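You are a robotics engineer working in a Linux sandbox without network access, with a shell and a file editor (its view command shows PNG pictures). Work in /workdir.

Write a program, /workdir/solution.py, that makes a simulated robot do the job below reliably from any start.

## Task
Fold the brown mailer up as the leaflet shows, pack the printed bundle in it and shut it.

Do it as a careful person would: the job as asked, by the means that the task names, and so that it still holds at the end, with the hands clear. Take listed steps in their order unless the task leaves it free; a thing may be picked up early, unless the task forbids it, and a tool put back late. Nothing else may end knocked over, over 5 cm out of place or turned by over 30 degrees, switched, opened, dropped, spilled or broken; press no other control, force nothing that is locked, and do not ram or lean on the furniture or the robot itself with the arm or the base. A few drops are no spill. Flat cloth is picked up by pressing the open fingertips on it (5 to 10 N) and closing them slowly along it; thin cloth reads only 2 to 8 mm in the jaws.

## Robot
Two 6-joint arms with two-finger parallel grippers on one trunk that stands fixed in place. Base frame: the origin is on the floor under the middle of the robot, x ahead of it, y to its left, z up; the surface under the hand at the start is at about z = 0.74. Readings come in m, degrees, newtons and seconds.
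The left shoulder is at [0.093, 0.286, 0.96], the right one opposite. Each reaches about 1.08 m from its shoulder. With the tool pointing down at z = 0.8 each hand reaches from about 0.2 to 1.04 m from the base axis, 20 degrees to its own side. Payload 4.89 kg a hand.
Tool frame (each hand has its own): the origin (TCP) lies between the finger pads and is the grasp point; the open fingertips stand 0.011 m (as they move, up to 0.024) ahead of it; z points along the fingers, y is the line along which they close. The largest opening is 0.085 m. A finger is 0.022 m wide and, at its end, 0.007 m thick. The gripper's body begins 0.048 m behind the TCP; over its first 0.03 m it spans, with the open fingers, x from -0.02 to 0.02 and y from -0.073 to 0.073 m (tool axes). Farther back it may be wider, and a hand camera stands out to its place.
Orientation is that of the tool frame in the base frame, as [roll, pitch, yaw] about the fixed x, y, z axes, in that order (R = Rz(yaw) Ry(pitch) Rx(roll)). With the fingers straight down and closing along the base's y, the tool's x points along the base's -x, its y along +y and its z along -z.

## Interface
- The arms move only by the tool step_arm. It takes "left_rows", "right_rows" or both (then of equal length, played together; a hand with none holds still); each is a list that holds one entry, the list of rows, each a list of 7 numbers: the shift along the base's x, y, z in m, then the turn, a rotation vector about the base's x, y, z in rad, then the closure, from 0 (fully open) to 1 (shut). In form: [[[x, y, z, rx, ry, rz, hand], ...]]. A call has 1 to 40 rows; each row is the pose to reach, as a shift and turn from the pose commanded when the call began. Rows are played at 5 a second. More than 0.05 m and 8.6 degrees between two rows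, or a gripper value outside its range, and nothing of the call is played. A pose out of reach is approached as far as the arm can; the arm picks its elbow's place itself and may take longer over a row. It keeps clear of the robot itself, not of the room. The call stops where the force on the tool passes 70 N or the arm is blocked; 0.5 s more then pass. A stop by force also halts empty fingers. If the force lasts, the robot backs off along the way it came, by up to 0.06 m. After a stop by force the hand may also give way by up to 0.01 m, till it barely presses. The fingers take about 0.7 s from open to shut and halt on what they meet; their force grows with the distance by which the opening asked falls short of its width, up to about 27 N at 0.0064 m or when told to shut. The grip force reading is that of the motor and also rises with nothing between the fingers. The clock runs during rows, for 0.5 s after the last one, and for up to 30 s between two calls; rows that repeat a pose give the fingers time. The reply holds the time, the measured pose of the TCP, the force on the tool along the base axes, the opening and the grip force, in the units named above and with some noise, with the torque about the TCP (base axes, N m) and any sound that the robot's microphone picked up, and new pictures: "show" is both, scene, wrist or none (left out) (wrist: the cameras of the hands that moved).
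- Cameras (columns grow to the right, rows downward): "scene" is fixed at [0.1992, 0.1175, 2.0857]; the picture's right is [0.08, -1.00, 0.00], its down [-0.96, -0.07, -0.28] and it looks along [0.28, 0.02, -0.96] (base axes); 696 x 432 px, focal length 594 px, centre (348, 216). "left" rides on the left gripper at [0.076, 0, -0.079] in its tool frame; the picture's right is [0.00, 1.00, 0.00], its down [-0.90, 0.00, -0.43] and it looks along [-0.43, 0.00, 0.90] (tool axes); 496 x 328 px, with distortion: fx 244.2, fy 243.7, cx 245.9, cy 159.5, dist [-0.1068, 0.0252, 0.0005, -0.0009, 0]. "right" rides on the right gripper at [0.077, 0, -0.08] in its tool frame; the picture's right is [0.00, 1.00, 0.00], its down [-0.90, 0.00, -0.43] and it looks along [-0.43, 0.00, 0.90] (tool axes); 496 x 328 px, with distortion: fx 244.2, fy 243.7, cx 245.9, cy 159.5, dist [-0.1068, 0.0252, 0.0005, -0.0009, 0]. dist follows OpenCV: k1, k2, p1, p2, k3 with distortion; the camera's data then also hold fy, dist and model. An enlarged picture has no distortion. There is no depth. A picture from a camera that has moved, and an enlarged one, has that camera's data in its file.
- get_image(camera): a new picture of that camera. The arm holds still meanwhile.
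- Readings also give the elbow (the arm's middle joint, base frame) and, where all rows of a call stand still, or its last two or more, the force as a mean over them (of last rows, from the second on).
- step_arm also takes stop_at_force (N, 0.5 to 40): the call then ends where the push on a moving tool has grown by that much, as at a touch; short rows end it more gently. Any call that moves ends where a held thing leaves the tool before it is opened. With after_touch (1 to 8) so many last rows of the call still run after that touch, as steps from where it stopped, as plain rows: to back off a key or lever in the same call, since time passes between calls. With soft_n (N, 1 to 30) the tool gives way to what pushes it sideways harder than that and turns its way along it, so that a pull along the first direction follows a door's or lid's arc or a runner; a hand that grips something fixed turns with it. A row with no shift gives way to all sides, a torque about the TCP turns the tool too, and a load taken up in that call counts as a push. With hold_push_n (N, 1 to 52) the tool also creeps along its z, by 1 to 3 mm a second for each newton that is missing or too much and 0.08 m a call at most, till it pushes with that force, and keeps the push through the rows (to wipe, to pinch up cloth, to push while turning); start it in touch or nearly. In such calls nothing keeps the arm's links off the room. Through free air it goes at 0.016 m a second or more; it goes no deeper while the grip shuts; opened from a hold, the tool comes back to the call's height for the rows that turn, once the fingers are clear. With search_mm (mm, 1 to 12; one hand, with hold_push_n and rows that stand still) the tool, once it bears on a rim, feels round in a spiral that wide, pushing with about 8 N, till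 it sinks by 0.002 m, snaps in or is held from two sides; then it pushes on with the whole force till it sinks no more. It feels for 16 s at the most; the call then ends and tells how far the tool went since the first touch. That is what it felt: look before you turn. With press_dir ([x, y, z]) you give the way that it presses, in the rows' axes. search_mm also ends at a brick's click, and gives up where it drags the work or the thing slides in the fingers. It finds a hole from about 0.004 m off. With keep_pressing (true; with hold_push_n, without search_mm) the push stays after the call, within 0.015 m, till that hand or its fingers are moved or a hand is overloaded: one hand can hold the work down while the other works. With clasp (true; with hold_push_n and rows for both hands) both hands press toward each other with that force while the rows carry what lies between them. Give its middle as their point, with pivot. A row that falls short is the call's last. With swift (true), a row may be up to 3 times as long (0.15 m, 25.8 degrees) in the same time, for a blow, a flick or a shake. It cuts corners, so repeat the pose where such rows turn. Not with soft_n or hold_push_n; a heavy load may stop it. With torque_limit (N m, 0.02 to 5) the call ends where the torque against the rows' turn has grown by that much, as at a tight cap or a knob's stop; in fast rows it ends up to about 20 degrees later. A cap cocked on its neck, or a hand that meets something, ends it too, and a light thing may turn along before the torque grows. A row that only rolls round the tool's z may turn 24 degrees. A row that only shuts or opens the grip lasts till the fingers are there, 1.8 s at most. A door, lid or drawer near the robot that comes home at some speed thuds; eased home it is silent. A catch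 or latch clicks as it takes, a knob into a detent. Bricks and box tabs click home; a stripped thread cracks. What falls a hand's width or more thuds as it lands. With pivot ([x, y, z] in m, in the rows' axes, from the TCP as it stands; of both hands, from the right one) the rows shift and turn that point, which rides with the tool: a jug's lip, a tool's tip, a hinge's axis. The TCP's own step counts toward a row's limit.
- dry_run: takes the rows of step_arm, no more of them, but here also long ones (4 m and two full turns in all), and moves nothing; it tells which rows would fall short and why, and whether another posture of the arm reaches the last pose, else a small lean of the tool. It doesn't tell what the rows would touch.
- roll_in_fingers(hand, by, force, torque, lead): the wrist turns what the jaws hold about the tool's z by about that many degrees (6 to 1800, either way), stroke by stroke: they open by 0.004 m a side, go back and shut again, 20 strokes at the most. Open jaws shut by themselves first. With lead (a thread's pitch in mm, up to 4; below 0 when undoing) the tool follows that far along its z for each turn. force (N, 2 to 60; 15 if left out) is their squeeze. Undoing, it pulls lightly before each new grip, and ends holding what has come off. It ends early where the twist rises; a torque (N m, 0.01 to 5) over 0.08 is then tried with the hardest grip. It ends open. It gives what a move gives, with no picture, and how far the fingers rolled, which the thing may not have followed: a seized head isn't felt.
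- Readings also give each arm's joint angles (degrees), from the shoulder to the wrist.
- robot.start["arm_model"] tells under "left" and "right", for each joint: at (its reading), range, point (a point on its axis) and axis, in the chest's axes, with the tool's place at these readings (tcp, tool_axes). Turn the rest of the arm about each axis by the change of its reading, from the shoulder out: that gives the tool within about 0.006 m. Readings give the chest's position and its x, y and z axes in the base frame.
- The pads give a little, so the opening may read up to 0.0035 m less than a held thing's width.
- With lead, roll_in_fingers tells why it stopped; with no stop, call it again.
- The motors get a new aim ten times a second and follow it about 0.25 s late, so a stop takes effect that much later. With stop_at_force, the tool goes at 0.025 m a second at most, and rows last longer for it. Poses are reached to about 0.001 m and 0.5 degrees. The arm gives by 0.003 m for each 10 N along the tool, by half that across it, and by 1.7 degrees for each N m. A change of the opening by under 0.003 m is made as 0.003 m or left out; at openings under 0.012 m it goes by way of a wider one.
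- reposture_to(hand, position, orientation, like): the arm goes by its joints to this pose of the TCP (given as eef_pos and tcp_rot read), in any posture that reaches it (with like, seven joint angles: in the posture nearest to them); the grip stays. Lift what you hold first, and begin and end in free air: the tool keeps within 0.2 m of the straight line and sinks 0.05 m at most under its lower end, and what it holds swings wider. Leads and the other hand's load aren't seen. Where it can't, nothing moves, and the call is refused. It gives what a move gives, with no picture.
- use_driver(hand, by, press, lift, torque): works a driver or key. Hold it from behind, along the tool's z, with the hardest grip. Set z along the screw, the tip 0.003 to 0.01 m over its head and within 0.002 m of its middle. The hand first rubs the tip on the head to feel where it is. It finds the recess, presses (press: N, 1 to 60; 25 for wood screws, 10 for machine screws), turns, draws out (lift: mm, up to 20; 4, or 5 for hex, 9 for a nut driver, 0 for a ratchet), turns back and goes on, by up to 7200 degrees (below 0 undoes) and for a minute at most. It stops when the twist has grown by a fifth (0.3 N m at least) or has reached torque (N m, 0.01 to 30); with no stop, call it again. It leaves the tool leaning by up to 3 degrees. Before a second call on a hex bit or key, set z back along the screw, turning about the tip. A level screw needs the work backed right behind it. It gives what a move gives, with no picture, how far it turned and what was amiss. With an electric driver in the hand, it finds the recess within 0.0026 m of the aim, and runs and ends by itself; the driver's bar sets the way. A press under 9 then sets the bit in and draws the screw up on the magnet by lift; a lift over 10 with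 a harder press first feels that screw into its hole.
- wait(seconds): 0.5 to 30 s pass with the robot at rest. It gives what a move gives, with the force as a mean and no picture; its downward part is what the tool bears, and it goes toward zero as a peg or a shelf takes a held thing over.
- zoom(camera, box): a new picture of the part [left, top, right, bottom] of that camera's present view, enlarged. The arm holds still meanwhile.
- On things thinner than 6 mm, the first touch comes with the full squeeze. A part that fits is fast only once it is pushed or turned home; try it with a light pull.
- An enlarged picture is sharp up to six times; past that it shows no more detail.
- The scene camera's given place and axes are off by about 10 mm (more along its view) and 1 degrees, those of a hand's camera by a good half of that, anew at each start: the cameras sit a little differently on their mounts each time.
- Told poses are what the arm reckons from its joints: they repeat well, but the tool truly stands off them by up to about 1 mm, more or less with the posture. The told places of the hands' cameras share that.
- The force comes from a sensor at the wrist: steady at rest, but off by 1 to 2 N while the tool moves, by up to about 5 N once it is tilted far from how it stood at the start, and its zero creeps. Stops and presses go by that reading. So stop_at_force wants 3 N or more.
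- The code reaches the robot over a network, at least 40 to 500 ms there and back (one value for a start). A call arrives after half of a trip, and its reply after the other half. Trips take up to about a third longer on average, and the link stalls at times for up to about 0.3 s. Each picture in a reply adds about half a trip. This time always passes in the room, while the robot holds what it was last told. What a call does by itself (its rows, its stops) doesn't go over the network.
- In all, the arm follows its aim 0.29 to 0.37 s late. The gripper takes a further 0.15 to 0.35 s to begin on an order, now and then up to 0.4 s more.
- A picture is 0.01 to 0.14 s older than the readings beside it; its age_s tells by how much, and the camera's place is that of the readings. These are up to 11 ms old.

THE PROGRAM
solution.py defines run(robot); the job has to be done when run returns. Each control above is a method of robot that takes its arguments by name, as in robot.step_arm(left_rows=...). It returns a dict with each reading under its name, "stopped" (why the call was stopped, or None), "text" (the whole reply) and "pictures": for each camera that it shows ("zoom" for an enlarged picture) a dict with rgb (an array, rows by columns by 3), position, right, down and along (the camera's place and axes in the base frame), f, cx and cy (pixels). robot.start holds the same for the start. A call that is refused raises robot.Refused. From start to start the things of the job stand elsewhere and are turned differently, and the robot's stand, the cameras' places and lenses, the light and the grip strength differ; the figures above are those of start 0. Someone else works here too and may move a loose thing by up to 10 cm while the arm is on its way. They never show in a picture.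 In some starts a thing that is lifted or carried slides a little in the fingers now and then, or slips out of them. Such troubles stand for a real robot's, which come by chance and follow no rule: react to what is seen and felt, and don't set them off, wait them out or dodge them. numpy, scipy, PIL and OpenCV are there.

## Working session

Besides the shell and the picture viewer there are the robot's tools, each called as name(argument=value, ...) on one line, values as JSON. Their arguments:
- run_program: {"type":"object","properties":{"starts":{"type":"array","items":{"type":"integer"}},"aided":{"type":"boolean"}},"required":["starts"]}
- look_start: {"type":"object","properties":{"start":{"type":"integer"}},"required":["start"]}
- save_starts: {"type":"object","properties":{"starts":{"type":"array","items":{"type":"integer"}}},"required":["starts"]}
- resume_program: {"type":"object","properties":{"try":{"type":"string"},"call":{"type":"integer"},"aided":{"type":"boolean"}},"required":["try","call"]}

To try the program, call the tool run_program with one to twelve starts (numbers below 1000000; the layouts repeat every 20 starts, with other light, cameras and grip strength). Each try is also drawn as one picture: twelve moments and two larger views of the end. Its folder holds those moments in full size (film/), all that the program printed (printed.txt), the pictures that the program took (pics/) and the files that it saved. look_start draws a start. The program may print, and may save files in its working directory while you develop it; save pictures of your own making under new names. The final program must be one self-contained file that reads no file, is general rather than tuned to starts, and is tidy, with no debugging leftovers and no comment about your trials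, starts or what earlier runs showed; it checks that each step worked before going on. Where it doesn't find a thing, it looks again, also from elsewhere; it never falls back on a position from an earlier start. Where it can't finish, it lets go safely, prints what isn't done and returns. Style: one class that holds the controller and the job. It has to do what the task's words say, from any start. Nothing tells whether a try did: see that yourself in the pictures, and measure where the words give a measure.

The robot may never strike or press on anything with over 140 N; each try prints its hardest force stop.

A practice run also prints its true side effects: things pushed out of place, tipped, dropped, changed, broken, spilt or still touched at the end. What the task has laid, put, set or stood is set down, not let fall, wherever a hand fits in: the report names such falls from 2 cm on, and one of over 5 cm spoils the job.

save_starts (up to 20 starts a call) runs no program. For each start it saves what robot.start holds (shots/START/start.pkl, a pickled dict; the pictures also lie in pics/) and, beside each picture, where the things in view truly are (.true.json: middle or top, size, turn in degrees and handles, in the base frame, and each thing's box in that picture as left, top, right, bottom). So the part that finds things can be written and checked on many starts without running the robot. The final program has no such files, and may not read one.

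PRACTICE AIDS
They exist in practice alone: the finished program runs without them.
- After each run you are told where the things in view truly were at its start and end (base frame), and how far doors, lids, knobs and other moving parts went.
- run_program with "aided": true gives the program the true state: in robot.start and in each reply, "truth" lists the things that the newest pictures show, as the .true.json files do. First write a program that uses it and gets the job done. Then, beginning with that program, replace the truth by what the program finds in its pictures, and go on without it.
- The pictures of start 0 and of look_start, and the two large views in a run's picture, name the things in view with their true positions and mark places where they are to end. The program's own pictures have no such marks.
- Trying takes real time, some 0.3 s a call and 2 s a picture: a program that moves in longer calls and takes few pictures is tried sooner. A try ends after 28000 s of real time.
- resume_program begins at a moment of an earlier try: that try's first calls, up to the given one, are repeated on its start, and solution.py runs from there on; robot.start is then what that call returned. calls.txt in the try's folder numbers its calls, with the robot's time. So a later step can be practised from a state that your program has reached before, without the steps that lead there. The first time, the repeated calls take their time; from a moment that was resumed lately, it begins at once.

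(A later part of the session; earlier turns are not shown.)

```bash
cd /workdir
python3 - <<'E'
import cv2,glob,numpy as np
T=[]
for r in sorted(glob.glob('runs/090_*')):
    F=sorted(f for f in glob.glob(f'{r}/pics/*_right.png'))
    ims=[]
    for f in (F[-6],F[-1]):
        im=cv2.imread(f).astype(float)[20:260,120:400]; ims.append(np.clip(im*min(2,120/im.mean()),0,255).astype('uint8'))
    im=np.hstack(ims); cv2.putText(im,r[-3:],(4,20),0,.7,(255,255,255),2); T.append(im)
cv2.imwrite('dev/a.png',np.vstack([np.hstack(T[i:i+3]) for i in range(0,12,3)]))
E
cat runs/090_*/printed.txt | sort | uniq -c
```

```text
     12 The mailer is folded, packed and shut.
```

View /workdir/dev/a.png

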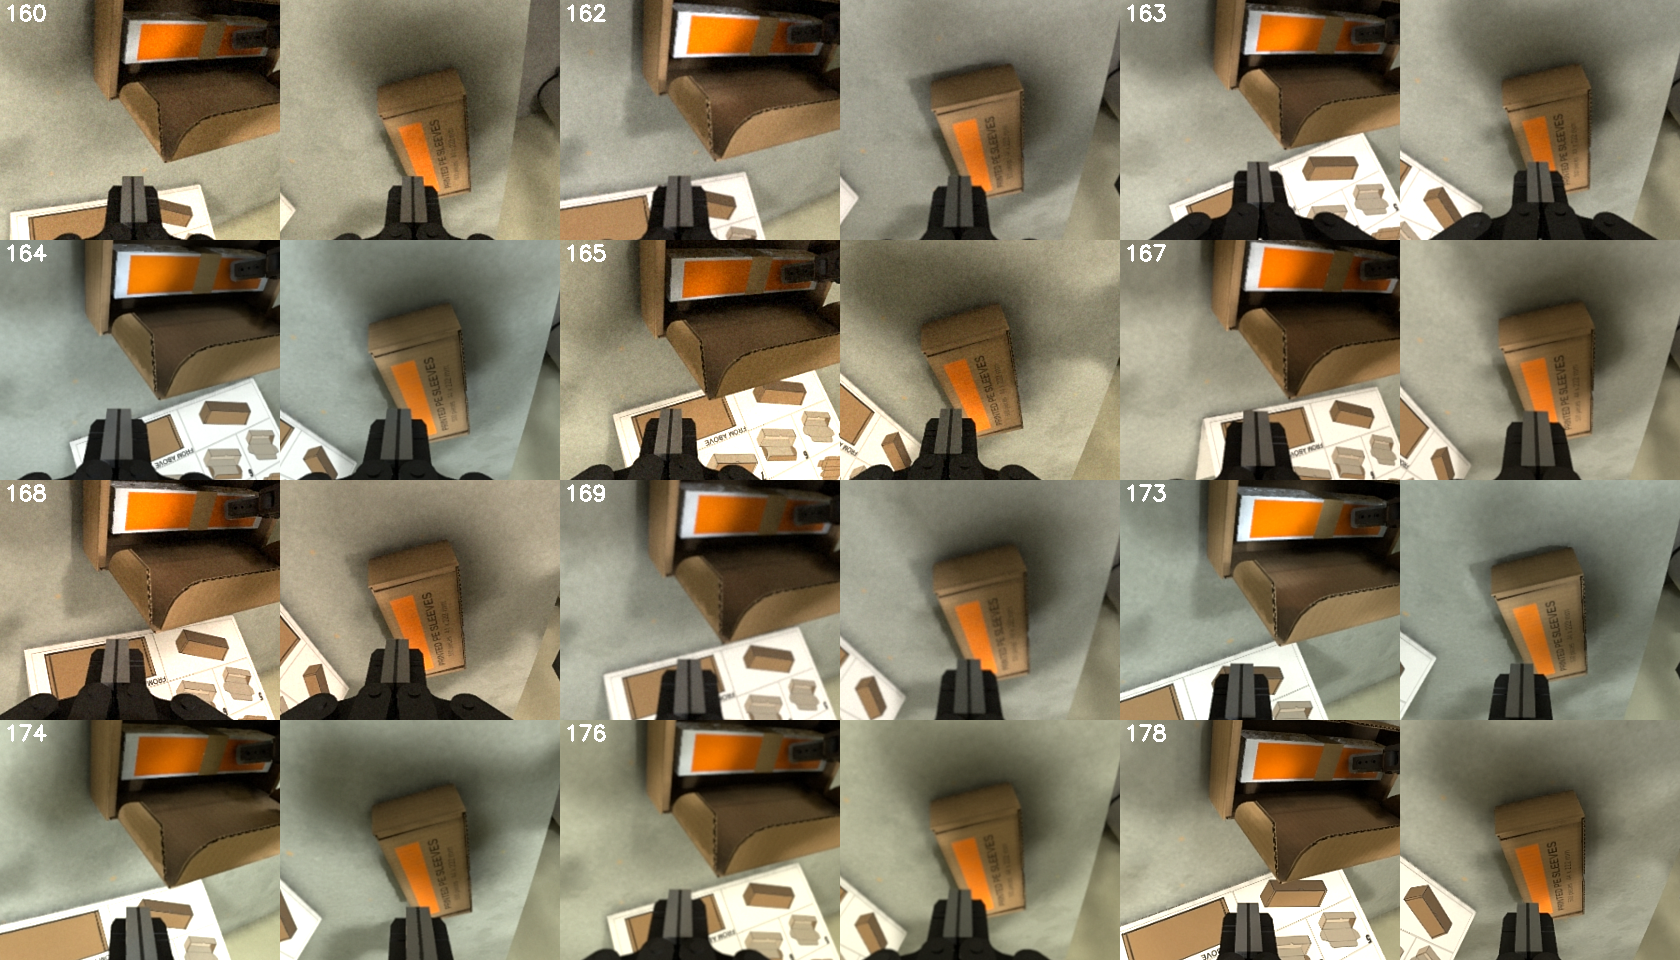

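View /workdir/runs/090_start162/film.png

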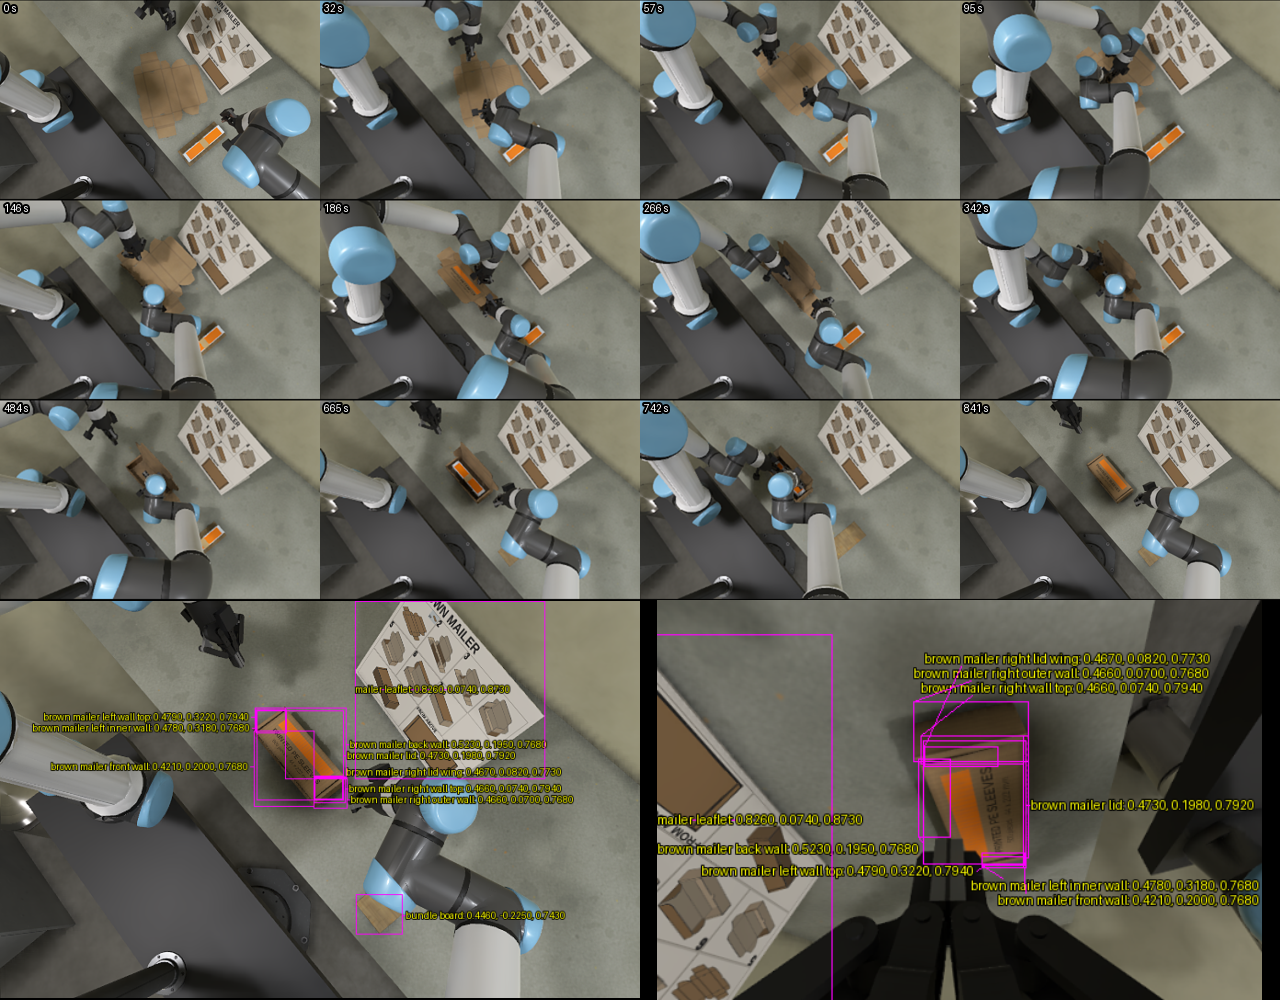

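run_program(starts=[181,186,190,191,192,195,197,199])

```text
start 181: the program ran to its end; ended at 797 s after 380 calls; force stops 0; side effects: none; picture: runs/091_start181/film.png
truly, at the start (base frame, m): brown mailer middle [0.385, 0.17, 0.741], turned -106.0 degrees; printed bundle middle [0.39, -0.163, 0.766], turned 17.0 degrees; brown mailer inside top [0.389, 0.169, 0.743], turned -106.0 degrees; brown mailer right lid wing middle [0.497, -0.003, 0.741], turned to 0.0 degrees (shut 90.0, open 0.0); bundle board middle [0.39, -0.163, 0.743], turned -73.0 degrees; brown mailer right back ear middle [0.419, 0.008, 0.741], turned to 0.0 degrees (shut 90.0, open 0.0); brown mailer left inner wall middle [0.444, 0.375, 0.741], turned to 0.0 degrees (shut 90.0, open 0.0); brown mailer left lid wing middle [0.572, 0.257, 0.741], turned to 0.0 degrees (shut 90.0, open 0.0); brown mailer left back ear middle [0.499, 0.29, 0.741], turned to 0.0 degrees (shut 90.0, open 0.0); brown mailer left wall top middle [0.436, 0.347, 0.741], turned to 0.0 degrees (shut 90.0, open 0.0); brown mailer right inner wall middle [0.327, -0.035, 0.741], turned to 0.0 degrees (shut 90.0, open 0.0); brown mailer left outer wall middle [0.428, 0.318, 0.741], turned to -0.0 degrees (shut 90.0, open 0.0); brown mailer right wall top middle [0.335, -0.007, 0.741], turned to 0.0 degrees (shut 90.0, open 0.0); brown mailer tuck flap middle [0.604, 0.107, 0.741], turned to -0.0 degrees (shut 90.0, open 0.0); brown mailer right outer wall middle [0.343, 0.022, 0.741], turned to -0.0 degrees (shut 90.0, open 0.0); brown mailer lid middle [0.534, 0.128, 0.741], turned to -0.0 degrees (shut 90.0, open 0.0)
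truly, at the end (base frame, m): brown mailer right wall top middle [0.476, 0.12, 0.794], turned to 94.0 degrees (shut 90.0, open 0.0); brown mailer left wall top middle [0.478, 0.369, 0.794], turned to 94.7 degrees (shut 90.0, open 0.0); brown mailer right outer wall middle [0.476, 0.117, 0.768], turned to 89.5 degrees (shut 90.0, open 0.0); brown mailer right lid wing middle [0.477, 0.128, 0.773], turned to 88.8 degrees (shut 90.0, open 0.0); brown mailer left outer wall middle [0.478, 0.372, 0.768], turned to 89.5 degrees (shut 90.0, open 0.0); brown mailer left lid wing middle [0.478, 0.361, 0.773], turned to 88.8 degrees (shut 90.0, open 0.0); brown mailer right inner wall middle [0.476, 0.124, 0.768], turned to 85.2 degrees (shut 90.0, open 0.0); brown mailer left inner wall middle [0.478, 0.365, 0.768], turned to 84.5 degrees (shut 90.0, open 0.0); brown mailer lid middle [0.477, 0.244, 0.792], turned to 91.5 degrees (shut 90.0, open 0.0); brown mailer back wall middle [0.528, 0.244, 0.768], turned to 91.2 degrees (shut 90.0, open 0.0); brown mailer front wall middle [0.425, 0.245, 0.768], turned to 89.3 degrees (shut 90.0, open 0.0); brown mailer tuck flap middle [0.428, 0.245, 0.767], turned to 88.0 degrees (shut 90.0, open 0.0); bundle board middle [0.39, -0.163, 0.743], turned -73.0 degrees; mailer leaflet middle [0.785, 0.135, 0.873], turned -109.0 degrees
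truly, parts that move: brown mailer right lid wing turns from 90 (shut) to 0 (open) degrees: 0 at the start, 0 to 145.6 on the way, 88.8 at the end; brown mailer right back ear turns from 90 (shut) to 0 (open) degrees: 0 at the start, -28.5 to 151.4 on the way, 89.4 at the end; brown mailer left inner wall turns from 90 (shut) to 0 (open) degrees: 0 at the start, -15.7 to 109.8 on the way, 84.5 at the end; brown mailer left lid wing turns from 90 (shut) to 0 (open) degrees: 0 at the start, -1.4 to 147.4 on the way, 88.8 at the end; brown mailer left back ear turns from 90 (shut) to 0 (open) degrees: 0 at the start, -28.5 to 150 on the way, 89.4 at the end; brown mailer left wall top turns from 90 (shut) to 0 (open) degrees: 0 at the start, -13.2 to 98.4 on the way, 94.7 at the end; brown mailer right inner wall turns from 90 (shut) to 0 (open) degrees: 0 at the start, -18 to 110.1 on the way, 85.2 at the end; brown mailer left outer wall turns from 90 (shut) to 0 (open) degrees: -0 at the start, -0 to 90.4 on the way, 89.5 at the end
The mailer is folded, packed and shut.

start 186: the program ran to its end; ended at 770 s after 396 calls; force stops 0; side effects: none; picture: runs/091_start186/film.png
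truly, at the start (base frame, m): brown mailer middle [0.371, 0.221, 0.741], turned -115.0 degrees; printed bundle middle [0.389, -0.19, 0.766], turned -139.0 degrees; brown mailer inside top [0.374, 0.219, 0.743], turned -115.0 degrees; brown mailer right lid wing middle [0.454, 0.033, 0.741], turned to 0.0 degrees (shut 90.0, open 0.0); brown mailer left inner wall middle [0.461, 0.414, 0.741], turned to 0.0 degrees (shut 90.0, open 0.0); brown mailer tuck flap middle [0.576, 0.124, 0.741], turned to -0.0 degrees (shut 90.0, open 0.0); brown mailer left wall top middle [0.449, 0.388, 0.741], turned to 0.0 degrees (shut 90.0, open 0.0); brown mailer lid middle [0.51, 0.155, 0.741], turned to -0.0 degrees (shut 90.0, open 0.0); brown mailer right back ear middle [0.378, 0.056, 0.741], turned to 0.0 degrees (shut 90.0, open 0.0); brown mailer left outer wall middle [0.436, 0.36, 0.741], turned to -0.0 degrees (shut 90.0, open 0.0); brown mailer left back ear middle [0.502, 0.321, 0.741], turned to 0.0 degrees (shut 90.0, open 0.0); bundle board middle [0.389, -0.19, 0.743], turned 131.0 degrees; brown mailer back wall middle [0.441, 0.188, 0.741], turned to -0.0 degrees (shut 90.0, open 0.0); mailer leaflet middle [0.787, 0.2, 0.873], turned -82.0 degrees; brown mailer left front ear middle [0.363, 0.386, 0.741], turned to -0.0 degrees (shut 90.0, open 0.0); brown mailer left lid wing middle [0.568, 0.277, 0.741], turned to 0.0 degrees (shut 90.0, open 0.0)
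truly, at the end (base frame, m): brown mailer right wall top middle [0.466, 0.117, 0.794], turned to 94.0 degrees (shut 90.0, open 0.0); brown mailer left wall top middle [0.473, 0.365, 0.794], turned to 94.7 degrees (shut 90.0, open 0.0); brown mailer right outer wall middle [0.466, 0.113, 0.768], turned to 89.5 degrees (shut 90.0, open 0.0); brown mailer right lid wing middle [0.467, 0.125, 0.773], turned to 88.8 degrees (shut 90.0, open 0.0); brown mailer left outer wall middle [0.473, 0.368, 0.768], turned to 89.5 degrees (shut 90.0, open 0.0); brown mailer left lid wing middle [0.474, 0.357, 0.773], turned to 88.8 degrees (shut 90.0, open 0.0); brown mailer right inner wall middle [0.466, 0.121, 0.768], turned to 85.2 degrees (shut 90.0, open 0.0); brown mailer left inner wall middle [0.473, 0.361, 0.768], turned to 84.5 degrees (shut 90.0, open 0.0); brown mailer lid middle [0.47, 0.241, 0.792], turned to 91.4 degrees (shut 90.0, open 0.0); brown mailer back wall middle [0.521, 0.239, 0.768], turned to 91.2 degrees (shut 90.0, open 0.0); brown mailer front wall middle [0.418, 0.242, 0.768], turned to 89.2 degrees (shut 90.0, open 0.0); brown mailer tuck flap middle [0.421, 0.242, 0.767], turned to 88.1 degrees (shut 90.0, open 0.0); bundle board middle [0.389, -0.19, 0.743], turned 131.0 degrees; mailer leaflet middle [0.787, 0.2, 0.873], turned -82.0 degrees
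truly, parts that move: brown mailer right lid wing turns from 90 (shut) to 0 (open) degrees: 0 at the start, 0 to 150.8 on the way, 88.8 at the end; brown mailer left inner wall turns from 90 (shut) to 0 (open) degrees: 0 at the start, -17.4 to 109.2 on the way, 84.5 at the end; brown mailer tuck flap turns from 90 (shut) to 0 (open) degrees: -0 at the start, -0 to 143.4 on the way, 88.1 at the end; brown mailer left wall top turns from 90 (shut) to 0 (open) degrees: 0 at the start, -12.5 to 98.8 on the way, 94.7 at the end; brown mailer lid turns from 90 (shut) to 0 (open) degrees: -0 at the start, -1.8 to 91.4 on the way, 91.4 at the end; brown mailer right back ear turns from 90 (shut) to 0 (open) degrees: 0 at the start, -27.9 to 152.2 on the way, 89.4 at the end; brown mailer left outer wall turns from 90 (shut) to 0 (open) degrees: -0 at the start, -0 to 90.5 on the way, 89.5 at the end; brown mailer left back ear turns from 90 (shut) to 0 (open) degrees: 0 at the start, -27.9 to 153.4 on the way, 89.4 at the end
The mailer is folded, packed and shut.

start 190: the program ran to its end; ended at 766 s after 396 calls; force stops 0; side effects: none; picture: runs/091_start190/film.png
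truly, at the start (base frame, m): brown mailer middle [0.398, 0.033, 0.741], turned -107.0 degrees; printed bundle middle [0.458, -0.286, 0.766], turned -139.0 degrees; brown mailer inside top [0.401, 0.032, 0.743], turned -107.0 degrees; mailer leaflet middle [0.836, 0.121, 0.873], turned -107.0 degrees; brown mailer left lid wing middle [0.586, 0.116, 0.741], turned to 0.0 degrees (shut 90.0, open 0.0); brown mailer left back ear middle [0.514, 0.15, 0.741], turned to 0.0 degrees (shut 90.0, open 0.0); brown mailer left inner wall middle [0.461, 0.237, 0.741], turned to 0.0 degrees (shut 90.0, open 0.0); brown mailer left wall top middle [0.452, 0.209, 0.741], turned to 0.0 degrees (shut 90.0, open 0.0); brown mailer left outer wall middle [0.443, 0.18, 0.741], turned to -0.0 degrees (shut 90.0, open 0.0); bundle board middle [0.458, -0.286, 0.743], turned 131.0 degrees; brown mailer tuck flap middle [0.615, -0.034, 0.741], turned to -0.0 degrees (shut 90.0, open 0.0); brown mailer lid middle [0.545, -0.012, 0.741], turned to -0.0 degrees (shut 90.0, open 0.0); brown mailer back wall middle [0.472, 0.01, 0.741], turned to -0.0 degrees (shut 90.0, open 0.0); brown mailer right lid wing middle [0.506, -0.142, 0.741], turned to 0.0 degrees (shut 90.0, open 0.0); brown mailer left front ear middle [0.368, 0.196, 0.741], turned to -0.0 degrees (shut 90.0, open 0.0); brown mailer right back ear middle [0.427, -0.129, 0.741], turned to 0.0 degrees (shut 90.0, open 0.0)
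truly, at the end (base frame, m): brown mailer left wall top middle [0.478, 0.32, 0.794], turned to 94.7 degrees (shut 90.0, open 0.0); brown mailer right wall top middle [0.464, 0.072, 0.794], turned to 93.9 degrees (shut 90.0, open 0.0); brown mailer left outer wall middle [0.478, 0.323, 0.768], turned to 89.5 degrees (shut 90.0, open 0.0); brown mailer left lid wing middle [0.478, 0.312, 0.773], turned to 88.8 degrees (shut 90.0, open 0.0); brown mailer right outer wall middle [0.464, 0.069, 0.768], turned to 89.5 degrees (shut 90.0, open 0.0); brown mailer right lid wing middle [0.465, 0.08, 0.773], turned to 88.8 degrees (shut 90.0, open 0.0); brown mailer left inner wall middle [0.477, 0.316, 0.768], turned to 84.5 degrees (shut 90.0, open 0.0); brown mailer right inner wall middle [0.464, 0.076, 0.768], turned to 85.3 degrees (shut 90.0, open 0.0); brown mailer lid middle [0.471, 0.196, 0.792], turned to 91.4 degrees (shut 90.0, open 0.0); brown mailer back wall middle [0.522, 0.193, 0.768], turned to 91.2 degrees (shut 90.0, open 0.0); brown mailer front wall middle [0.419, 0.199, 0.768], turned to 89.3 degrees (shut 90.0, open 0.0); brown mailer tuck flap middle [0.422, 0.199, 0.767], turned to 88.1 degrees (shut 90.0, open 0.0); bundle board middle [0.458, -0.286, 0.743], turned 131.0 degrees; mailer leaflet middle [0.836, 0.121, 0.873], turned -107.0 degrees
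truly, parts that move: brown mailer left lid wing turns from 90 (shut) to 0 (open) degrees: 0 at the start, -1.4 to 149.8 on the way, 88.8 at the end; brown mailer left back ear turns from 90 (shut) to 0 (open) degrees: 0 at the start, -27.8 to 155.3 on the way, 89.4 at the end; brown mailer left inner wall turns from 90 (shut) to 0 (open) degrees: 0 at the start, -18 to 109.8 on the way, 84.5 at the end; brown mailer left wall top turns from 90 (shut) to 0 (open) degrees: 0 at the start, -13 to 99 on the way, 94.7 at the end; brown mailer left outer wall turns from 90 (shut) to 0 (open) degrees: -0 at the start, -0 to 90.5 on the way, 89.5 at the end; brown mailer tuck flap turns from 90 (shut) to 0 (open) degrees: -0 at the start, -0 to 142.5 on the way, 88.1 at the end; brown mailer lid turns from 90 (shut) to 0 (open) degrees: -0 at the start, -0.7 to 91.5 on the way, 91.4 at the end; brown mailer back wall turns from 90 (shut) to 0 (open) degrees: -0 at the start, -0 to 147.8 on the way, 91.2 at the end
Interrupted: an arm was stopped (stopped in row 10 (right hand): the held thing left the tool; the commanded pose is now the measured one)
The mailer is folded, packed and shut.

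start 191: the program ran to its end; ended at 719 s after 370 calls; force stops 0; side effects: none; picture: runs/091_start191/film.png
truly, at the start (base frame, m): brown mailer middle [0.441, 0.093, 0.741], turned -102.0 degrees; printed bundle middle [0.577, -0.177, 0.766], turned 41.0 degrees; brown mailer inside top [0.445, 0.092, 0.743], turned -102.0 degrees; brown mailer left lid wing middle [0.62, 0.194, 0.741], turned to 0.0 degrees (shut 90.0, open 0.0); mailer leaflet middle [0.878, 0.231, 0.873], turned -95.0 degrees; brown mailer left back ear middle [0.545, 0.221, 0.741], turned to 0.0 degrees (shut 90.0, open 0.0); brown mailer left inner wall middle [0.484, 0.302, 0.741], turned to 0.0 degrees (shut 90.0, open 0.0); brown mailer left wall top middle [0.478, 0.273, 0.741], turned to 0.0 degrees (shut 90.0, open 0.0); bundle board middle [0.577, -0.177, 0.743], turned -49.0 degrees; brown mailer left outer wall middle [0.472, 0.244, 0.741], turned to -0.0 degrees (shut 90.0, open 0.0); brown mailer lid middle [0.592, 0.062, 0.741], turned to -0.0 degrees (shut 90.0, open 0.0); brown mailer tuck flap middle [0.663, 0.047, 0.741], turned to -0.0 degrees (shut 90.0, open 0.0); brown mailer back wall middle [0.517, 0.077, 0.741], turned to -0.0 degrees (shut 90.0, open 0.0); brown mailer right lid wing middle [0.565, -0.071, 0.741], turned to 0.0 degrees (shut 90.0, open 0.0); brown mailer left front ear middle [0.395, 0.252, 0.741], turned to -0.0 degrees (shut 90.0, open 0.0); brown mailer right back ear middle [0.486, -0.066, 0.741], turned to 0.0 degrees (shut 90.0, open 0.0)
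truly, at the end (base frame, m): brown mailer right wall top middle [0.47, 0.062, 0.794], turned to 94.4 degrees (shut 90.0, open 0.0); brown mailer left wall top middle [0.482, 0.31, 0.794], turned to 94.7 degrees (shut 90.0, open 0.0); brown mailer right outer wall middle [0.47, 0.059, 0.768], turned to 89.5 degrees (shut 90.0, open 0.0); brown mailer right lid wing middle [0.471, 0.07, 0.773], turned to 88.8 degrees (shut 90.0, open 0.0); brown mailer left outer wall middle [0.482, 0.313, 0.768], turned to 89.5 degrees (shut 90.0, open 0.0); brown mailer left lid wing middle [0.482, 0.302, 0.773], turned to 88.8 degrees (shut 90.0, open 0.0); brown mailer right inner wall middle [0.47, 0.066, 0.768], turned to 84.8 degrees (shut 90.0, open 0.0); brown mailer left inner wall middle [0.482, 0.306, 0.768], turned to 84.5 degrees (shut 90.0, open 0.0); brown mailer lid middle [0.477, 0.186, 0.792], turned to 91.5 degrees (shut 90.0, open 0.0); bundle board middle [0.577, -0.177, 0.743], turned -49.0 degrees; brown mailer back wall middle [0.527, 0.184, 0.768], turned to 91.2 degrees (shut 90.0, open 0.0); brown mailer front wall middle [0.424, 0.188, 0.768], turned to 89.3 degrees (shut 90.0, open 0.0); brown mailer tuck flap middle [0.427, 0.188, 0.767], turned to 88.0 degrees (shut 90.0, open 0.0); mailer leaflet middle [0.878, 0.231, 0.873], turned -95.0 degrees
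truly, parts that move: brown mailer left lid wing turns from 90 (shut) to 0 (open) degrees: 0 at the start, 0 to 146.2 on the way, 88.8 at the end; brown mailer left back ear turns from 90 (shut) to 0 (open) degrees: 0 at the start, -33 to 151.6 on the way, 89.4 at the end; brown mailer left inner wall turns from 90 (shut) to 0 (open) degrees: 0 at the start, 0 to 110.7 on the way, 84.5 at the end; brown mailer left wall top turns from 90 (shut) to 0 (open) degrees: 0 at the start, 0 to 98.9 on the way, 94.7 at the end; brown mailer left outer wall turns from 90 (shut) to 0 (open) degrees: -0 at the start, -0 to 90.5 on the way, 89.5 at the end; brown mailer lid turns from 90 (shut) to 0 (open) degrees: -0 at the start, -0.9 to 91.5 on the way, 91.5 at the end; brown mailer tuck flap turns from 90 (shut) to 0 (open) degrees: -0 at the start, -0.5 to 143.1 on the way, 88 at the end; brown mailer back wall turns from 90 (shut) to 0 (open) degrees: -0 at the start, -0 to 149.2 on the way, 91.2 at the end
The mailer is folded, packed and shut.

start 192: the program ran to its end; ended at 820 s after 389 calls; force stops 0; side effects: none; picture: runs/091_start192/film.png
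truly, at the start (base frame, m): brown mailer middle [0.365, 0.148, 0.741], turned -118.0 degrees; printed bundle middle [0.488, -0.154, 0.766], turned 165.0 degrees; brown mailer inside top [0.368, 0.147, 0.743], turned -118.0 degrees; mailer leaflet middle [0.736, 0.259, 0.873], turned -77.0 degrees; bundle board middle [0.488, -0.154, 0.743], turned 75.0 degrees; brown mailer tuck flap middle [0.565, 0.041, 0.741], turned to -0.0 degrees (shut 90.0, open 0.0); brown mailer right lid wing middle [0.438, -0.044, 0.741], turned to 0.0 degrees (shut 90.0, open 0.0); brown mailer left inner wall middle [0.465, 0.336, 0.741], turned to 0.0 degrees (shut 90.0, open 0.0); brown mailer lid middle [0.501, 0.076, 0.741], turned to -0.0 degrees (shut 90.0, open 0.0); brown mailer left wall top middle [0.452, 0.311, 0.741], turned to 0.0 degrees (shut 90.0, open 0.0); brown mailer left outer wall middle [0.438, 0.284, 0.741], turned to -0.0 degrees (shut 90.0, open 0.0); brown mailer left back ear middle [0.501, 0.241, 0.741], turned to 0.0 degrees (shut 90.0, open 0.0); brown mailer right back ear middle [0.363, -0.017, 0.741], turned to 0.0 degrees (shut 90.0, open 0.0); brown mailer back wall middle [0.434, 0.112, 0.741], turned to -0.0 degrees (shut 90.0, open 0.0); brown mailer left lid wing middle [0.566, 0.194, 0.741], turned to 0.0 degrees (shut 90.0, open 0.0); brown mailer left front ear middle [0.366, 0.314, 0.741], turned to -0.0 degrees (shut 90.0, open 0.0)
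truly, at the end (base frame, m): brown mailer right wall top middle [0.449, 0.112, 0.794], turned to 93.9 degrees (shut 90.0, open 0.0); brown mailer left wall top middle [0.455, 0.36, 0.794], turned to 94.7 degrees (shut 90.0, open 0.0); brown mailer right outer wall middle [0.449, 0.109, 0.768], turned to 89.5 degrees (shut 90.0, open 0.0); brown mailer right lid wing middle [0.45, 0.12, 0.773], turned to 88.8 degrees (shut 90.0, open 0.0); brown mailer left outer wall middle [0.455, 0.363, 0.768], turned to 89.5 degrees (shut 90.0, open 0.0); brown mailer left lid wing middle [0.456, 0.352, 0.773], turned to 88.8 degrees (shut 90.0, open 0.0); brown mailer right inner wall middle [0.449, 0.116, 0.768], turned to 85.3 degrees (shut 90.0, open 0.0); brown mailer left inner wall middle [0.455, 0.356, 0.768], turned to 84.5 degrees (shut 90.0, open 0.0); brown mailer lid middle [0.453, 0.236, 0.792], turned to 91.4 degrees (shut 90.0, open 0.0); bundle board middle [0.488, -0.154, 0.743], turned 75.0 degrees; brown mailer back wall middle [0.503, 0.235, 0.768], turned to 91.3 degrees (shut 90.0, open 0.0); brown mailer front wall middle [0.4, 0.237, 0.768], turned to 89.2 degrees (shut 90.0, open 0.0); brown mailer tuck flap middle [0.403, 0.237, 0.767], turned to 88.1 degrees (shut 90.0, open 0.0); mailer leaflet middle [0.736, 0.259, 0.873], turned -77.0 degrees
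truly, parts that move: brown mailer tuck flap turns from 90 (shut) to 0 (open) degrees: -0 at the start, -0 to 143.3 on the way, 88.1 at the end; brown mailer right lid wing turns from 90 (shut) to 0 (open) degrees: 0 at the start, 0 to 149 on the way, 88.8 at the end; brown mailer left inner wall turns from 90 (shut) to 0 (open) degrees: 0 at the start, -17.4 to 109.8 on the way, 84.5 at the end; brown mailer lid turns from 90 (shut) to 0 (open) degrees: -0 at the start, -0.9 to 91.4 on the way, 91.4 at the end; brown mailer left wall top turns from 90 (shut) to 0 (open) degrees: 0 at the start, -13.1 to 98.8 on the way, 94.7 at the end; brown mailer left outer wall turns from 90 (shut) to 0 (open) degrees: -0 at the start, -0 to 90.5 on the way, 89.5 at the end; brown mailer left back ear turns from 90 (shut) to 0 (open) degrees: 0 at the start, -30.8 to 153.4 on the way, 89.4 at the end; brown mailer right back ear turns from 90 (shut) to 0 (open) degrees: 0 at the start, -30.8 to 152.2 on the way, 89.4 at the end
The mailer is folded, packed and shut.

start 195: the program ran to its end; ended at 744 s after 386 calls; force stops 0; side effects: none; picture: runs/091_start195/film.png
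truly, at the start (base frame, m): brown mailer middle [0.403, 0.218, 0.741], turned -109.0 degrees; printed bundle middle [0.387, -0.189, 0.766], turned 153.0 degrees; brown mailer inside top [0.407, 0.217, 0.743], turned -109.0 degrees; brown mailer left inner wall middle [0.47, 0.42, 0.741], turned to 0.0 degrees (shut 90.0, open 0.0); brown mailer left wall top middle [0.461, 0.392, 0.741], turned to 0.0 degrees (shut 90.0, open 0.0); brown mailer left outer wall middle [0.452, 0.364, 0.741], turned to -0.0 degrees (shut 90.0, open 0.0); brown mailer left back ear middle [0.522, 0.332, 0.741], turned to 0.0 degrees (shut 90.0, open 0.0); brown mailer left front ear middle [0.377, 0.381, 0.741], turned to -0.0 degrees (shut 90.0, open 0.0); brown mailer left lid wing middle [0.593, 0.297, 0.741], turned to 0.0 degrees (shut 90.0, open 0.0); brown mailer right lid wing middle [0.507, 0.041, 0.741], turned to 0.0 degrees (shut 90.0, open 0.0); bundle board middle [0.387, -0.189, 0.743], turned 63.0 degrees; brown mailer right back ear middle [0.429, 0.055, 0.741], turned to 0.0 degrees (shut 90.0, open 0.0); brown mailer back wall middle [0.477, 0.193, 0.741], turned to -0.0 degrees (shut 90.0, open 0.0); brown mailer front wall middle [0.329, 0.243, 0.741], turned to 0.0 degrees (shut 90.0, open 0.0); brown mailer right inner wall middle [0.335, 0.016, 0.741], turned to 0.0 degrees (shut 90.0, open 0.0); brown mailer right wall top middle [0.345, 0.044, 0.741], turned to 0.0 degrees (shut 90.0, open 0.0)
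truly, at the end (base frame, m): brown mailer middle [0.469, 0.201, 0.741], turned -90.0 degrees; brown mailer left wall top middle [0.47, 0.325, 0.794], turned to 94.7 degrees (shut 90.0, open 0.0); brown mailer right wall top middle [0.468, 0.077, 0.794], turned to 94.1 degrees (shut 90.0, open 0.0); brown mailer left outer wall middle [0.47, 0.329, 0.768], turned to 89.5 degrees (shut 90.0, open 0.0); brown mailer left lid wing middle [0.471, 0.317, 0.773], turned to 88.8 degrees (shut 90.0, open 0.0); brown mailer right outer wall middle [0.468, 0.074, 0.768], turned to 89.5 degrees (shut 90.0, open 0.0); brown mailer right lid wing middle [0.469, 0.085, 0.773], turned to 90.4 degrees (shut 90.0, open 0.0); brown mailer left inner wall middle [0.47, 0.321, 0.768], turned to 84.5 degrees (shut 90.0, open 0.0); brown mailer right inner wall middle [0.468, 0.081, 0.768], turned to 85.1 degrees (shut 90.0, open 0.0); brown mailer lid middle [0.47, 0.201, 0.792], turned to 91.4 degrees (shut 90.0, open 0.0); brown mailer back wall middle [0.52, 0.201, 0.768], turned to 91.2 degrees (shut 90.0, open 0.0); brown mailer front wall middle [0.417, 0.201, 0.768], turned to 89.3 degrees (shut 90.0, open 0.0); brown mailer tuck flap middle [0.42, 0.201, 0.767], turned to 88.1 degrees (shut 90.0, open 0.0); bundle board middle [0.387, -0.189, 0.743], turned 63.0 degrees; mailer leaflet middle [0.772, 0.196, 0.873], turned -91.0 degrees
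truly, parts that move: brown mailer left inner wall turns from 90 (shut) to 0 (open) degrees: 0 at the start, -16.8 to 109.7 on the way, 84.5 at the end; brown mailer left wall top turns from 90 (shut) to 0 (open) degrees: 0 at the start, -12.5 to 98.3 on the way, 94.7 at the end; brown mailer left outer wall turns from 90 (shut) to 0 (open) degrees: -0 at the start, -0 to 90.4 on the way, 89.5 at the end; brown mailer left back ear turns from 90 (shut) to 0 (open) degrees: 0 at the start, -33.8 to 153 on the way, 89.4 at the end; brown mailer left front ear turns from 90 (shut) to 0 (open) degrees: -0 at the start, -26.3 to 153.9 on the way, 89.4 at the end; brown mailer left lid wing turns from 90 (shut) to 0 (open) degrees: 0 at the start, 0 to 149.5 on the way, 88.8 at the end; brown mailer right lid wing turns from 90 (shut) to 0 (open) degrees: 0 at the start, 0 to 154.8 on the way, 90.4 at the end; brown mailer right back ear turns from 90 (shut) to 0 (open) degrees: 0 at the start, -33.8 to 150.7 on the way, 89.4 at the end
The mailer is folded, packed and shut.

start 197: the program ran to its end; ended at 757 s after 385 calls; force stops 0; side effects: none; picture: runs/091_start197/film.png
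truly, at the start (base frame, m): brown mailer middle [0.437, 0.148, 0.741], turned -120.0 degrees; printed bundle middle [0.426, -0.189, 0.766], turned -16.0 degrees; brown mailer inside top [0.441, 0.146, 0.743], turned -120.0 degrees; brown mailer left inner wall middle [0.545, 0.332, 0.741], turned to 0.0 degrees (shut 90.0, open 0.0); brown mailer right lid wing middle [0.503, -0.047, 0.741], turned to 0.0 degrees (shut 90.0, open 0.0); brown mailer left wall top middle [0.53, 0.307, 0.741], turned to 0.0 degrees (shut 90.0, open 0.0); brown mailer left outer wall middle [0.515, 0.281, 0.741], turned to -0.0 degrees (shut 90.0, open 0.0); bundle board middle [0.426, -0.189, 0.743], turned -106.0 degrees; brown mailer right back ear middle [0.429, -0.017, 0.741], turned to 0.0 degrees (shut 90.0, open 0.0); brown mailer left back ear middle [0.577, 0.235, 0.741], turned to 0.0 degrees (shut 90.0, open 0.0); brown mailer left front ear middle [0.445, 0.313, 0.741], turned to -0.0 degrees (shut 90.0, open 0.0); brown mailer tuck flap middle [0.633, 0.033, 0.741], turned to -0.0 degrees (shut 90.0, open 0.0); brown mailer lid middle [0.571, 0.07, 0.741], turned to -0.0 degrees (shut 90.0, open 0.0); mailer leaflet middle [0.814, 0.206, 0.873], turned -83.0 degrees; brown mailer left lid wing middle [0.64, 0.186, 0.741], turned to 0.0 degrees (shut 90.0, open 0.0); brown mailer back wall middle [0.505, 0.108, 0.741], turned to -0.0 degrees (shut 90.0, open 0.0)
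truly, at the end (base frame, m): brown mailer right wall top middle [0.442, 0.07, 0.794], turned to 94.0 degrees (shut 90.0, open 0.0); brown mailer left wall top middle [0.452, 0.318, 0.794], turned to 94.7 degrees (shut 90.0, open 0.0); brown mailer right outer wall middle [0.442, 0.067, 0.768], turned to 89.5 degrees (shut 90.0, open 0.0); brown mailer right lid wing middle [0.443, 0.078, 0.773], turned to 88.8 degrees (shut 90.0, open 0.0); brown mailer left outer wall middle [0.452, 0.321, 0.768], turned to 89.5 degrees (shut 90.0, open 0.0); brown mailer left lid wing middle [0.453, 0.31, 0.773], turned to 88.8 degrees (shut 90.0, open 0.0); brown mailer right inner wall middle [0.442, 0.074, 0.768], turned to 85.2 degrees (shut 90.0, open 0.0); brown mailer left inner wall middle [0.452, 0.314, 0.768], turned to 84.5 degrees (shut 90.0, open 0.0); brown mailer lid middle [0.448, 0.194, 0.792], turned to 91.5 degrees (shut 90.0, open 0.0); bundle board middle [0.426, -0.189, 0.743], turned -106.0 degrees; brown mailer back wall middle [0.498, 0.192, 0.768], turned to 91.2 degrees (shut 90.0, open 0.0); brown mailer front wall middle [0.395, 0.196, 0.768], turned to 89.3 degrees (shut 90.0, open 0.0); brown mailer tuck flap middle [0.398, 0.196, 0.767], turned to 88.0 degrees (shut 90.0, open 0.0); mailer leaflet middle [0.814, 0.206, 0.873], turned -83.0 degrees
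truly, parts that move: brown mailer left inner wall turns from 90 (shut) to 0 (open) degrees: 0 at the start, 0 to 108.5 on the way, 84.5 at the end; brown mailer right lid wing turns from 90 (shut) to 0 (open) degrees: 0 at the start, -0.1 to 148.9 on the way, 88.8 at the end; brown mailer left wall top turns from 90 (shut) to 0 (open) degrees: 0 at the start, 0 to 99 on the way, 94.7 at the end; brown mailer left outer wall turns from 90 (shut) to 0 (open) degrees: -0 at the start, -0 to 90.5 on the way, 89.5 at the end; brown mailer right back ear turns from 90 (shut) to 0 (open) degrees: 0 at the start, -27.8 to 152.4 on the way, 89.4 at the end; brown mailer left back ear turns from 90 (shut) to 0 (open) degrees: 0 at the start, -27.8 to 153.5 on the way, 89.4 at the end; brown mailer left front ear turns from 90 (shut) to 0 (open) degrees: -0 at the start, -24 to 152.2 on the way, 89.4 at the end; brown mailer tuck flap turns from 90 (shut) to 0 (open) degrees: -0 at the start, -0 to 144.3 on the way, 88 at the end
The mailer is folded, packed and shut.

start 199: the program ran to its end; ended at 769 s after 401 calls; force stops 0; side effects: none; picture: runs/091_start199/film.png
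truly, at the start (base frame, m): brown mailer middle [0.337, 0.202, 0.741], turned -106.0 degrees; printed bundle middle [0.485, -0.169, 0.766], turned 44.0 degrees; brown mailer inside top [0.341, 0.201, 0.743], turned -106.0 degrees; bundle board middle [0.485, -0.169, 0.743], turned -46.0 degrees; brown mailer left inner wall middle [0.397, 0.406, 0.741], turned to 0.0 degrees (shut 90.0, open 0.0); brown mailer right lid wing middle [0.448, 0.028, 0.741], turned to 0.0 degrees (shut 90.0, open 0.0); brown mailer left lid wing middle [0.524, 0.288, 0.741], turned to 0.0 degrees (shut 90.0, open 0.0); brown mailer left back ear middle [0.452, 0.32, 0.741], turned to 0.0 degrees (shut 90.0, open 0.0); brown mailer left wall top middle [0.389, 0.378, 0.741], turned to 0.0 degrees (shut 90.0, open 0.0); brown mailer left outer wall middle [0.381, 0.35, 0.741], turned to -0.0 degrees (shut 90.0, open 0.0); mailer leaflet middle [0.758, 0.137, 0.873], turned -88.0 degrees; brown mailer right back ear middle [0.369, 0.04, 0.741], turned to 0.0 degrees (shut 90.0, open 0.0); brown mailer tuck flap middle [0.555, 0.138, 0.741], turned to -0.0 degrees (shut 90.0, open 0.0); brown mailer lid middle [0.485, 0.158, 0.741], turned to -0.0 degrees (shut 90.0, open 0.0); brown mailer left front ear middle [0.305, 0.364, 0.741], turned to -0.0 degrees (shut 90.0, open 0.0); brown mailer right inner wall middle [0.277, -0.002, 0.741], turned to 0.0 degrees (shut 90.0, open 0.0)
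truly, at the end (base frame, m): brown mailer right wall top middle [0.469, 0.141, 0.794], turned to 93.9 degrees (shut 90.0, open 0.0); brown mailer left wall top middle [0.478, 0.389, 0.794], turned to 94.7 degrees (shut 90.0, open 0.0); brown mailer right outer wall middle [0.469, 0.137, 0.768], turned to 89.5 degrees (shut 90.0, open 0.0); brown mailer right lid wing middle [0.47, 0.148, 0.773], turned to 88.8 degrees (shut 90.0, open 0.0); brown mailer left outer wall middle [0.478, 0.392, 0.768], turned to 89.5 degrees (shut 90.0, open 0.0); brown mailer left lid wing middle [0.479, 0.381, 0.773], turned to 88.8 degrees (shut 90.0, open 0.0); brown mailer right inner wall middle [0.469, 0.144, 0.768], turned to 85.3 degrees (shut 90.0, open 0.0); brown mailer left inner wall middle [0.478, 0.385, 0.768], turned to 84.5 degrees (shut 90.0, open 0.0); brown mailer lid middle [0.474, 0.265, 0.792], turned to 91.4 degrees (shut 90.0, open 0.0); brown mailer back wall middle [0.525, 0.263, 0.768], turned to 91.2 degrees (shut 90.0, open 0.0); brown mailer front wall middle [0.422, 0.267, 0.768], turned to 89.3 degrees (shut 90.0, open 0.0); brown mailer tuck flap middle [0.425, 0.267, 0.767], turned to 88.1 degrees (shut 90.0, open 0.0); mailer leaflet middle [0.758, 0.137, 0.873], turned -88.0 degrees; bundle board middle [0.485, -0.169, 0.743], turned -46.0 degrees
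truly, parts that move: brown mailer left inner wall turns from 90 (shut) to 0 (open) degrees: 0 at the start, -16.1 to 109.6 on the way, 84.5 at the end; brown mailer right lid wing turns from 90 (shut) to 0 (open) degrees: 0 at the start, -0.2 to 149.1 on the way, 88.8 at the end; brown mailer left lid wing turns from 90 (shut) to 0 (open) degrees: 0 at the start, -1.5 to 149.1 on the way, 88.8 at the end; brown mailer left back ear turns from 90 (shut) to 0 (open) degrees: 0 at the start, -27.8 to 153.2 on the way, 89.4 at the end; brown mailer left wall top turns from 90 (shut) to 0 (open) degrees: 0 at the start, -13.4 to 98.9 on the way, 94.7 at the end; brown mailer left outer wall turns from 90 (shut) to 0 (open) degrees: -0 at the start, -0 to 90.5 on the way, 89.5 at the end; brown mailer right back ear turns from 90 (shut) to 0 (open) degrees: 0 at the start, -27.8 to 152.1 on the way, 89.4 at the end; brown mailer tuck flap turns from 90 (shut) to 0 (open) degrees: -0 at the start, -0 to 143.4 on the way, 88.1 at the end
The mailer is folded, packed and shut.
```

```bash
cd /workdir
python3 - <<'E'
import cv2,glob,numpy as np
def load(f):
    im=cv2.imread(f).astype(float); return np.clip(im*min(2,120/im.mean()),0,255).astype('uint8')
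T=[]
for r in sorted(glob.glob('runs/091_*')):
    F=sorted(glob.glob(f'{r}/pics/*_right.png'))
    im=np.hstack([load(f)[20:220,130:370] for f in (F[-6],F[-1])]); cv2.putText(im,r[-3:],(4,20),0,.7,(255,255,255),2); T.append(im)
cv2.imwrite('dev/b.png',np.vstack([np.hstack(T[i:i+2]) for i in range(0,8,2)]))
E
sed -n '255,312p' runs/091_start190/calls.txt | awk '{printf "%s:%s:%s ", $1,$2,substr($4,1,1)}'; echo; ls runs/091_start190/pics/*.png | sed 's/.*\///; s/.png//' | tail -80 | tr '\n' ' '; cmp solution.py runs/091_start190/solution.py && cmp solution.py runs/090_start160/solution.py && echo same
```

```text
255:519.8:s 256:521.6:s 257:522.9:s 258:524.2:s 259:526.9:s 260:529.1:s 261:533.3:s 262:534.5:s 263:534.5:g 264:534.6:g 265:537.6:s 266:538.8:s 267:538.9:g 268:539.0:g 269:539.2:g 270:539.3:g 271:542.7:s 272:542.7:g 273:542.8:g 274:549.7:s 275:549.8:g 276:549.9:g 277:552.0:s 278:554.3:s 279:556.0:s 280:557.3:s 281:558.7:s 282:560.0:s 283:560.0:g 284:565.1:s 285:565.2:g 286:565.3:g 287:568.5:s 288:571.2:s 289:572.9:s 290:575.9:s 291:578.2:s 292:578.3:g 293:578.4:g 294:578.6:g 295:578.7:g 296:579.0:g 297:579.1:g 298:582.0:s 299:582.1:g 300:582.2:g 301:583.9:s 302:585.4:s 303:586.4:s 304:586.4:g 305:586.5:g 306:590.4:s 307:595.6:s 308:599.1:w 309:602.1:s 310:603.8:s 311:603.9:g 312:604.0:g 
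185_right 191_left 192_right 193_left 194_right 202_left 203_right 217_left 218_right 236_left 237_right 239_left 240_right 244_left 245_right 259_left 260_right 280_left 281_right 283_left 284_right 285_left 286_right 288_left 289_right 291_left 292_right 303_left 304_right 307_left 308_right 309_left 310_right 312_left 313_right 315_left 316_right 324_left 326_left 327_right 333_left 334_right 335_left 336_right 337_left 338_right 340_left 341_right 346_left 347_right 353_left 354_right 357_left 358_right 360_left 361_right 365_left 366_right 372_left 373_right 376_left 377_right 379_left 380_right 384_left 385_right 393_left 394_right 401_left 402_right 405_left 406_right 408_left 409_right 420_left 421_right 440_left 441_right 442_left 443_right same
```

View /workdir/dev/b.png

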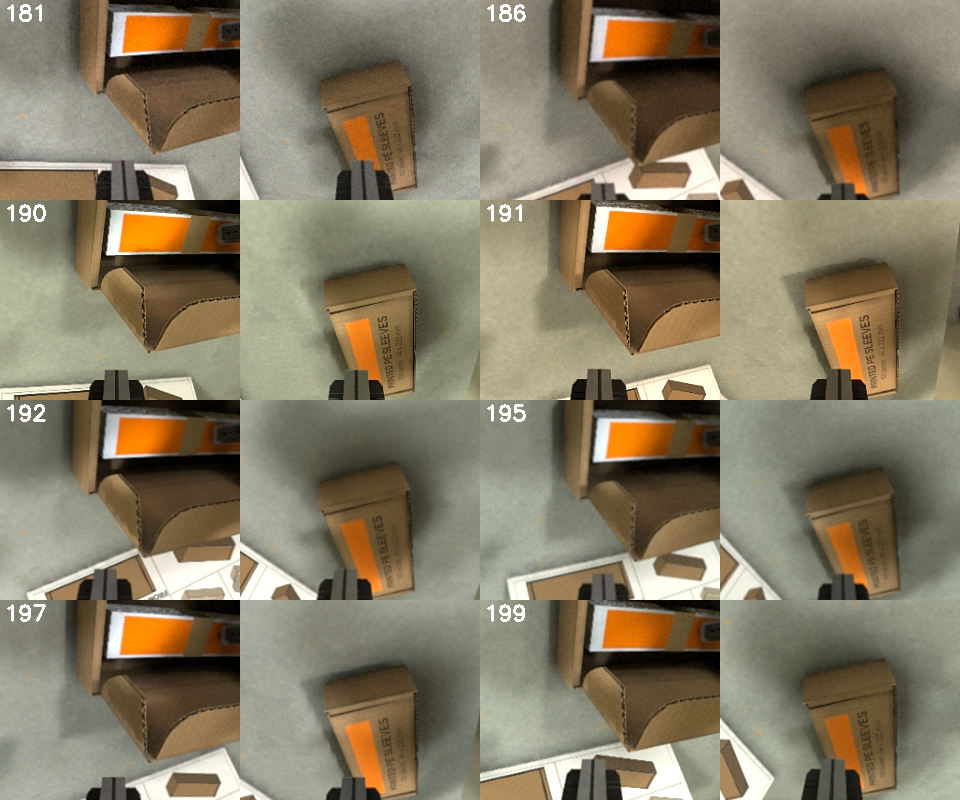

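```bash
cd /workdir && python3 - <<'E'
import cv2,glob,numpy as np
def load(f):
    im=cv2.imread(f'runs/091_start190/pics/{f}.png').astype(float); im=np.clip(im*min(2,120/im.mean()),0,255).astype('uint8'); cv2.putText(im,f,(4,20),0,.6,(255,255,255),2); return im
N=['324_left','326_left','327_right','333_left','334_right','341_right']
I=[load(n) for n in N]; cv2.imwrite('dev/a.png',np.vstack([np.hstack(I[:3]),np.hstack(I[3:])]))
E
grep -nE "open\(|pickle|truth|TODO|debug|start [0-9]|run [0-9]" solution.py; grep -n "print(" solution.py; grep -c "^class " solution.py
```

```text
473:    def lid_print(self, picture, points):
483:        return np.nansum(np.clip(self.lid_print(picture, inside) - 3, -1, 1))
492:            fits[angle] = np.nansum([self.lid_print(picture, ends - outward) - self.lid_print(picture, ends + outward)
692:    def footprint(self):
704:            body, now = self.footprint(), self.pose()
1305:                print(f'Interrupted: {fault}')
1322:                print('Not done: ' + '; '.join(what for what, _, _ in steps[number:]) + '.')
1324:        print('The mailer is folded, packed and shut.')
1
```

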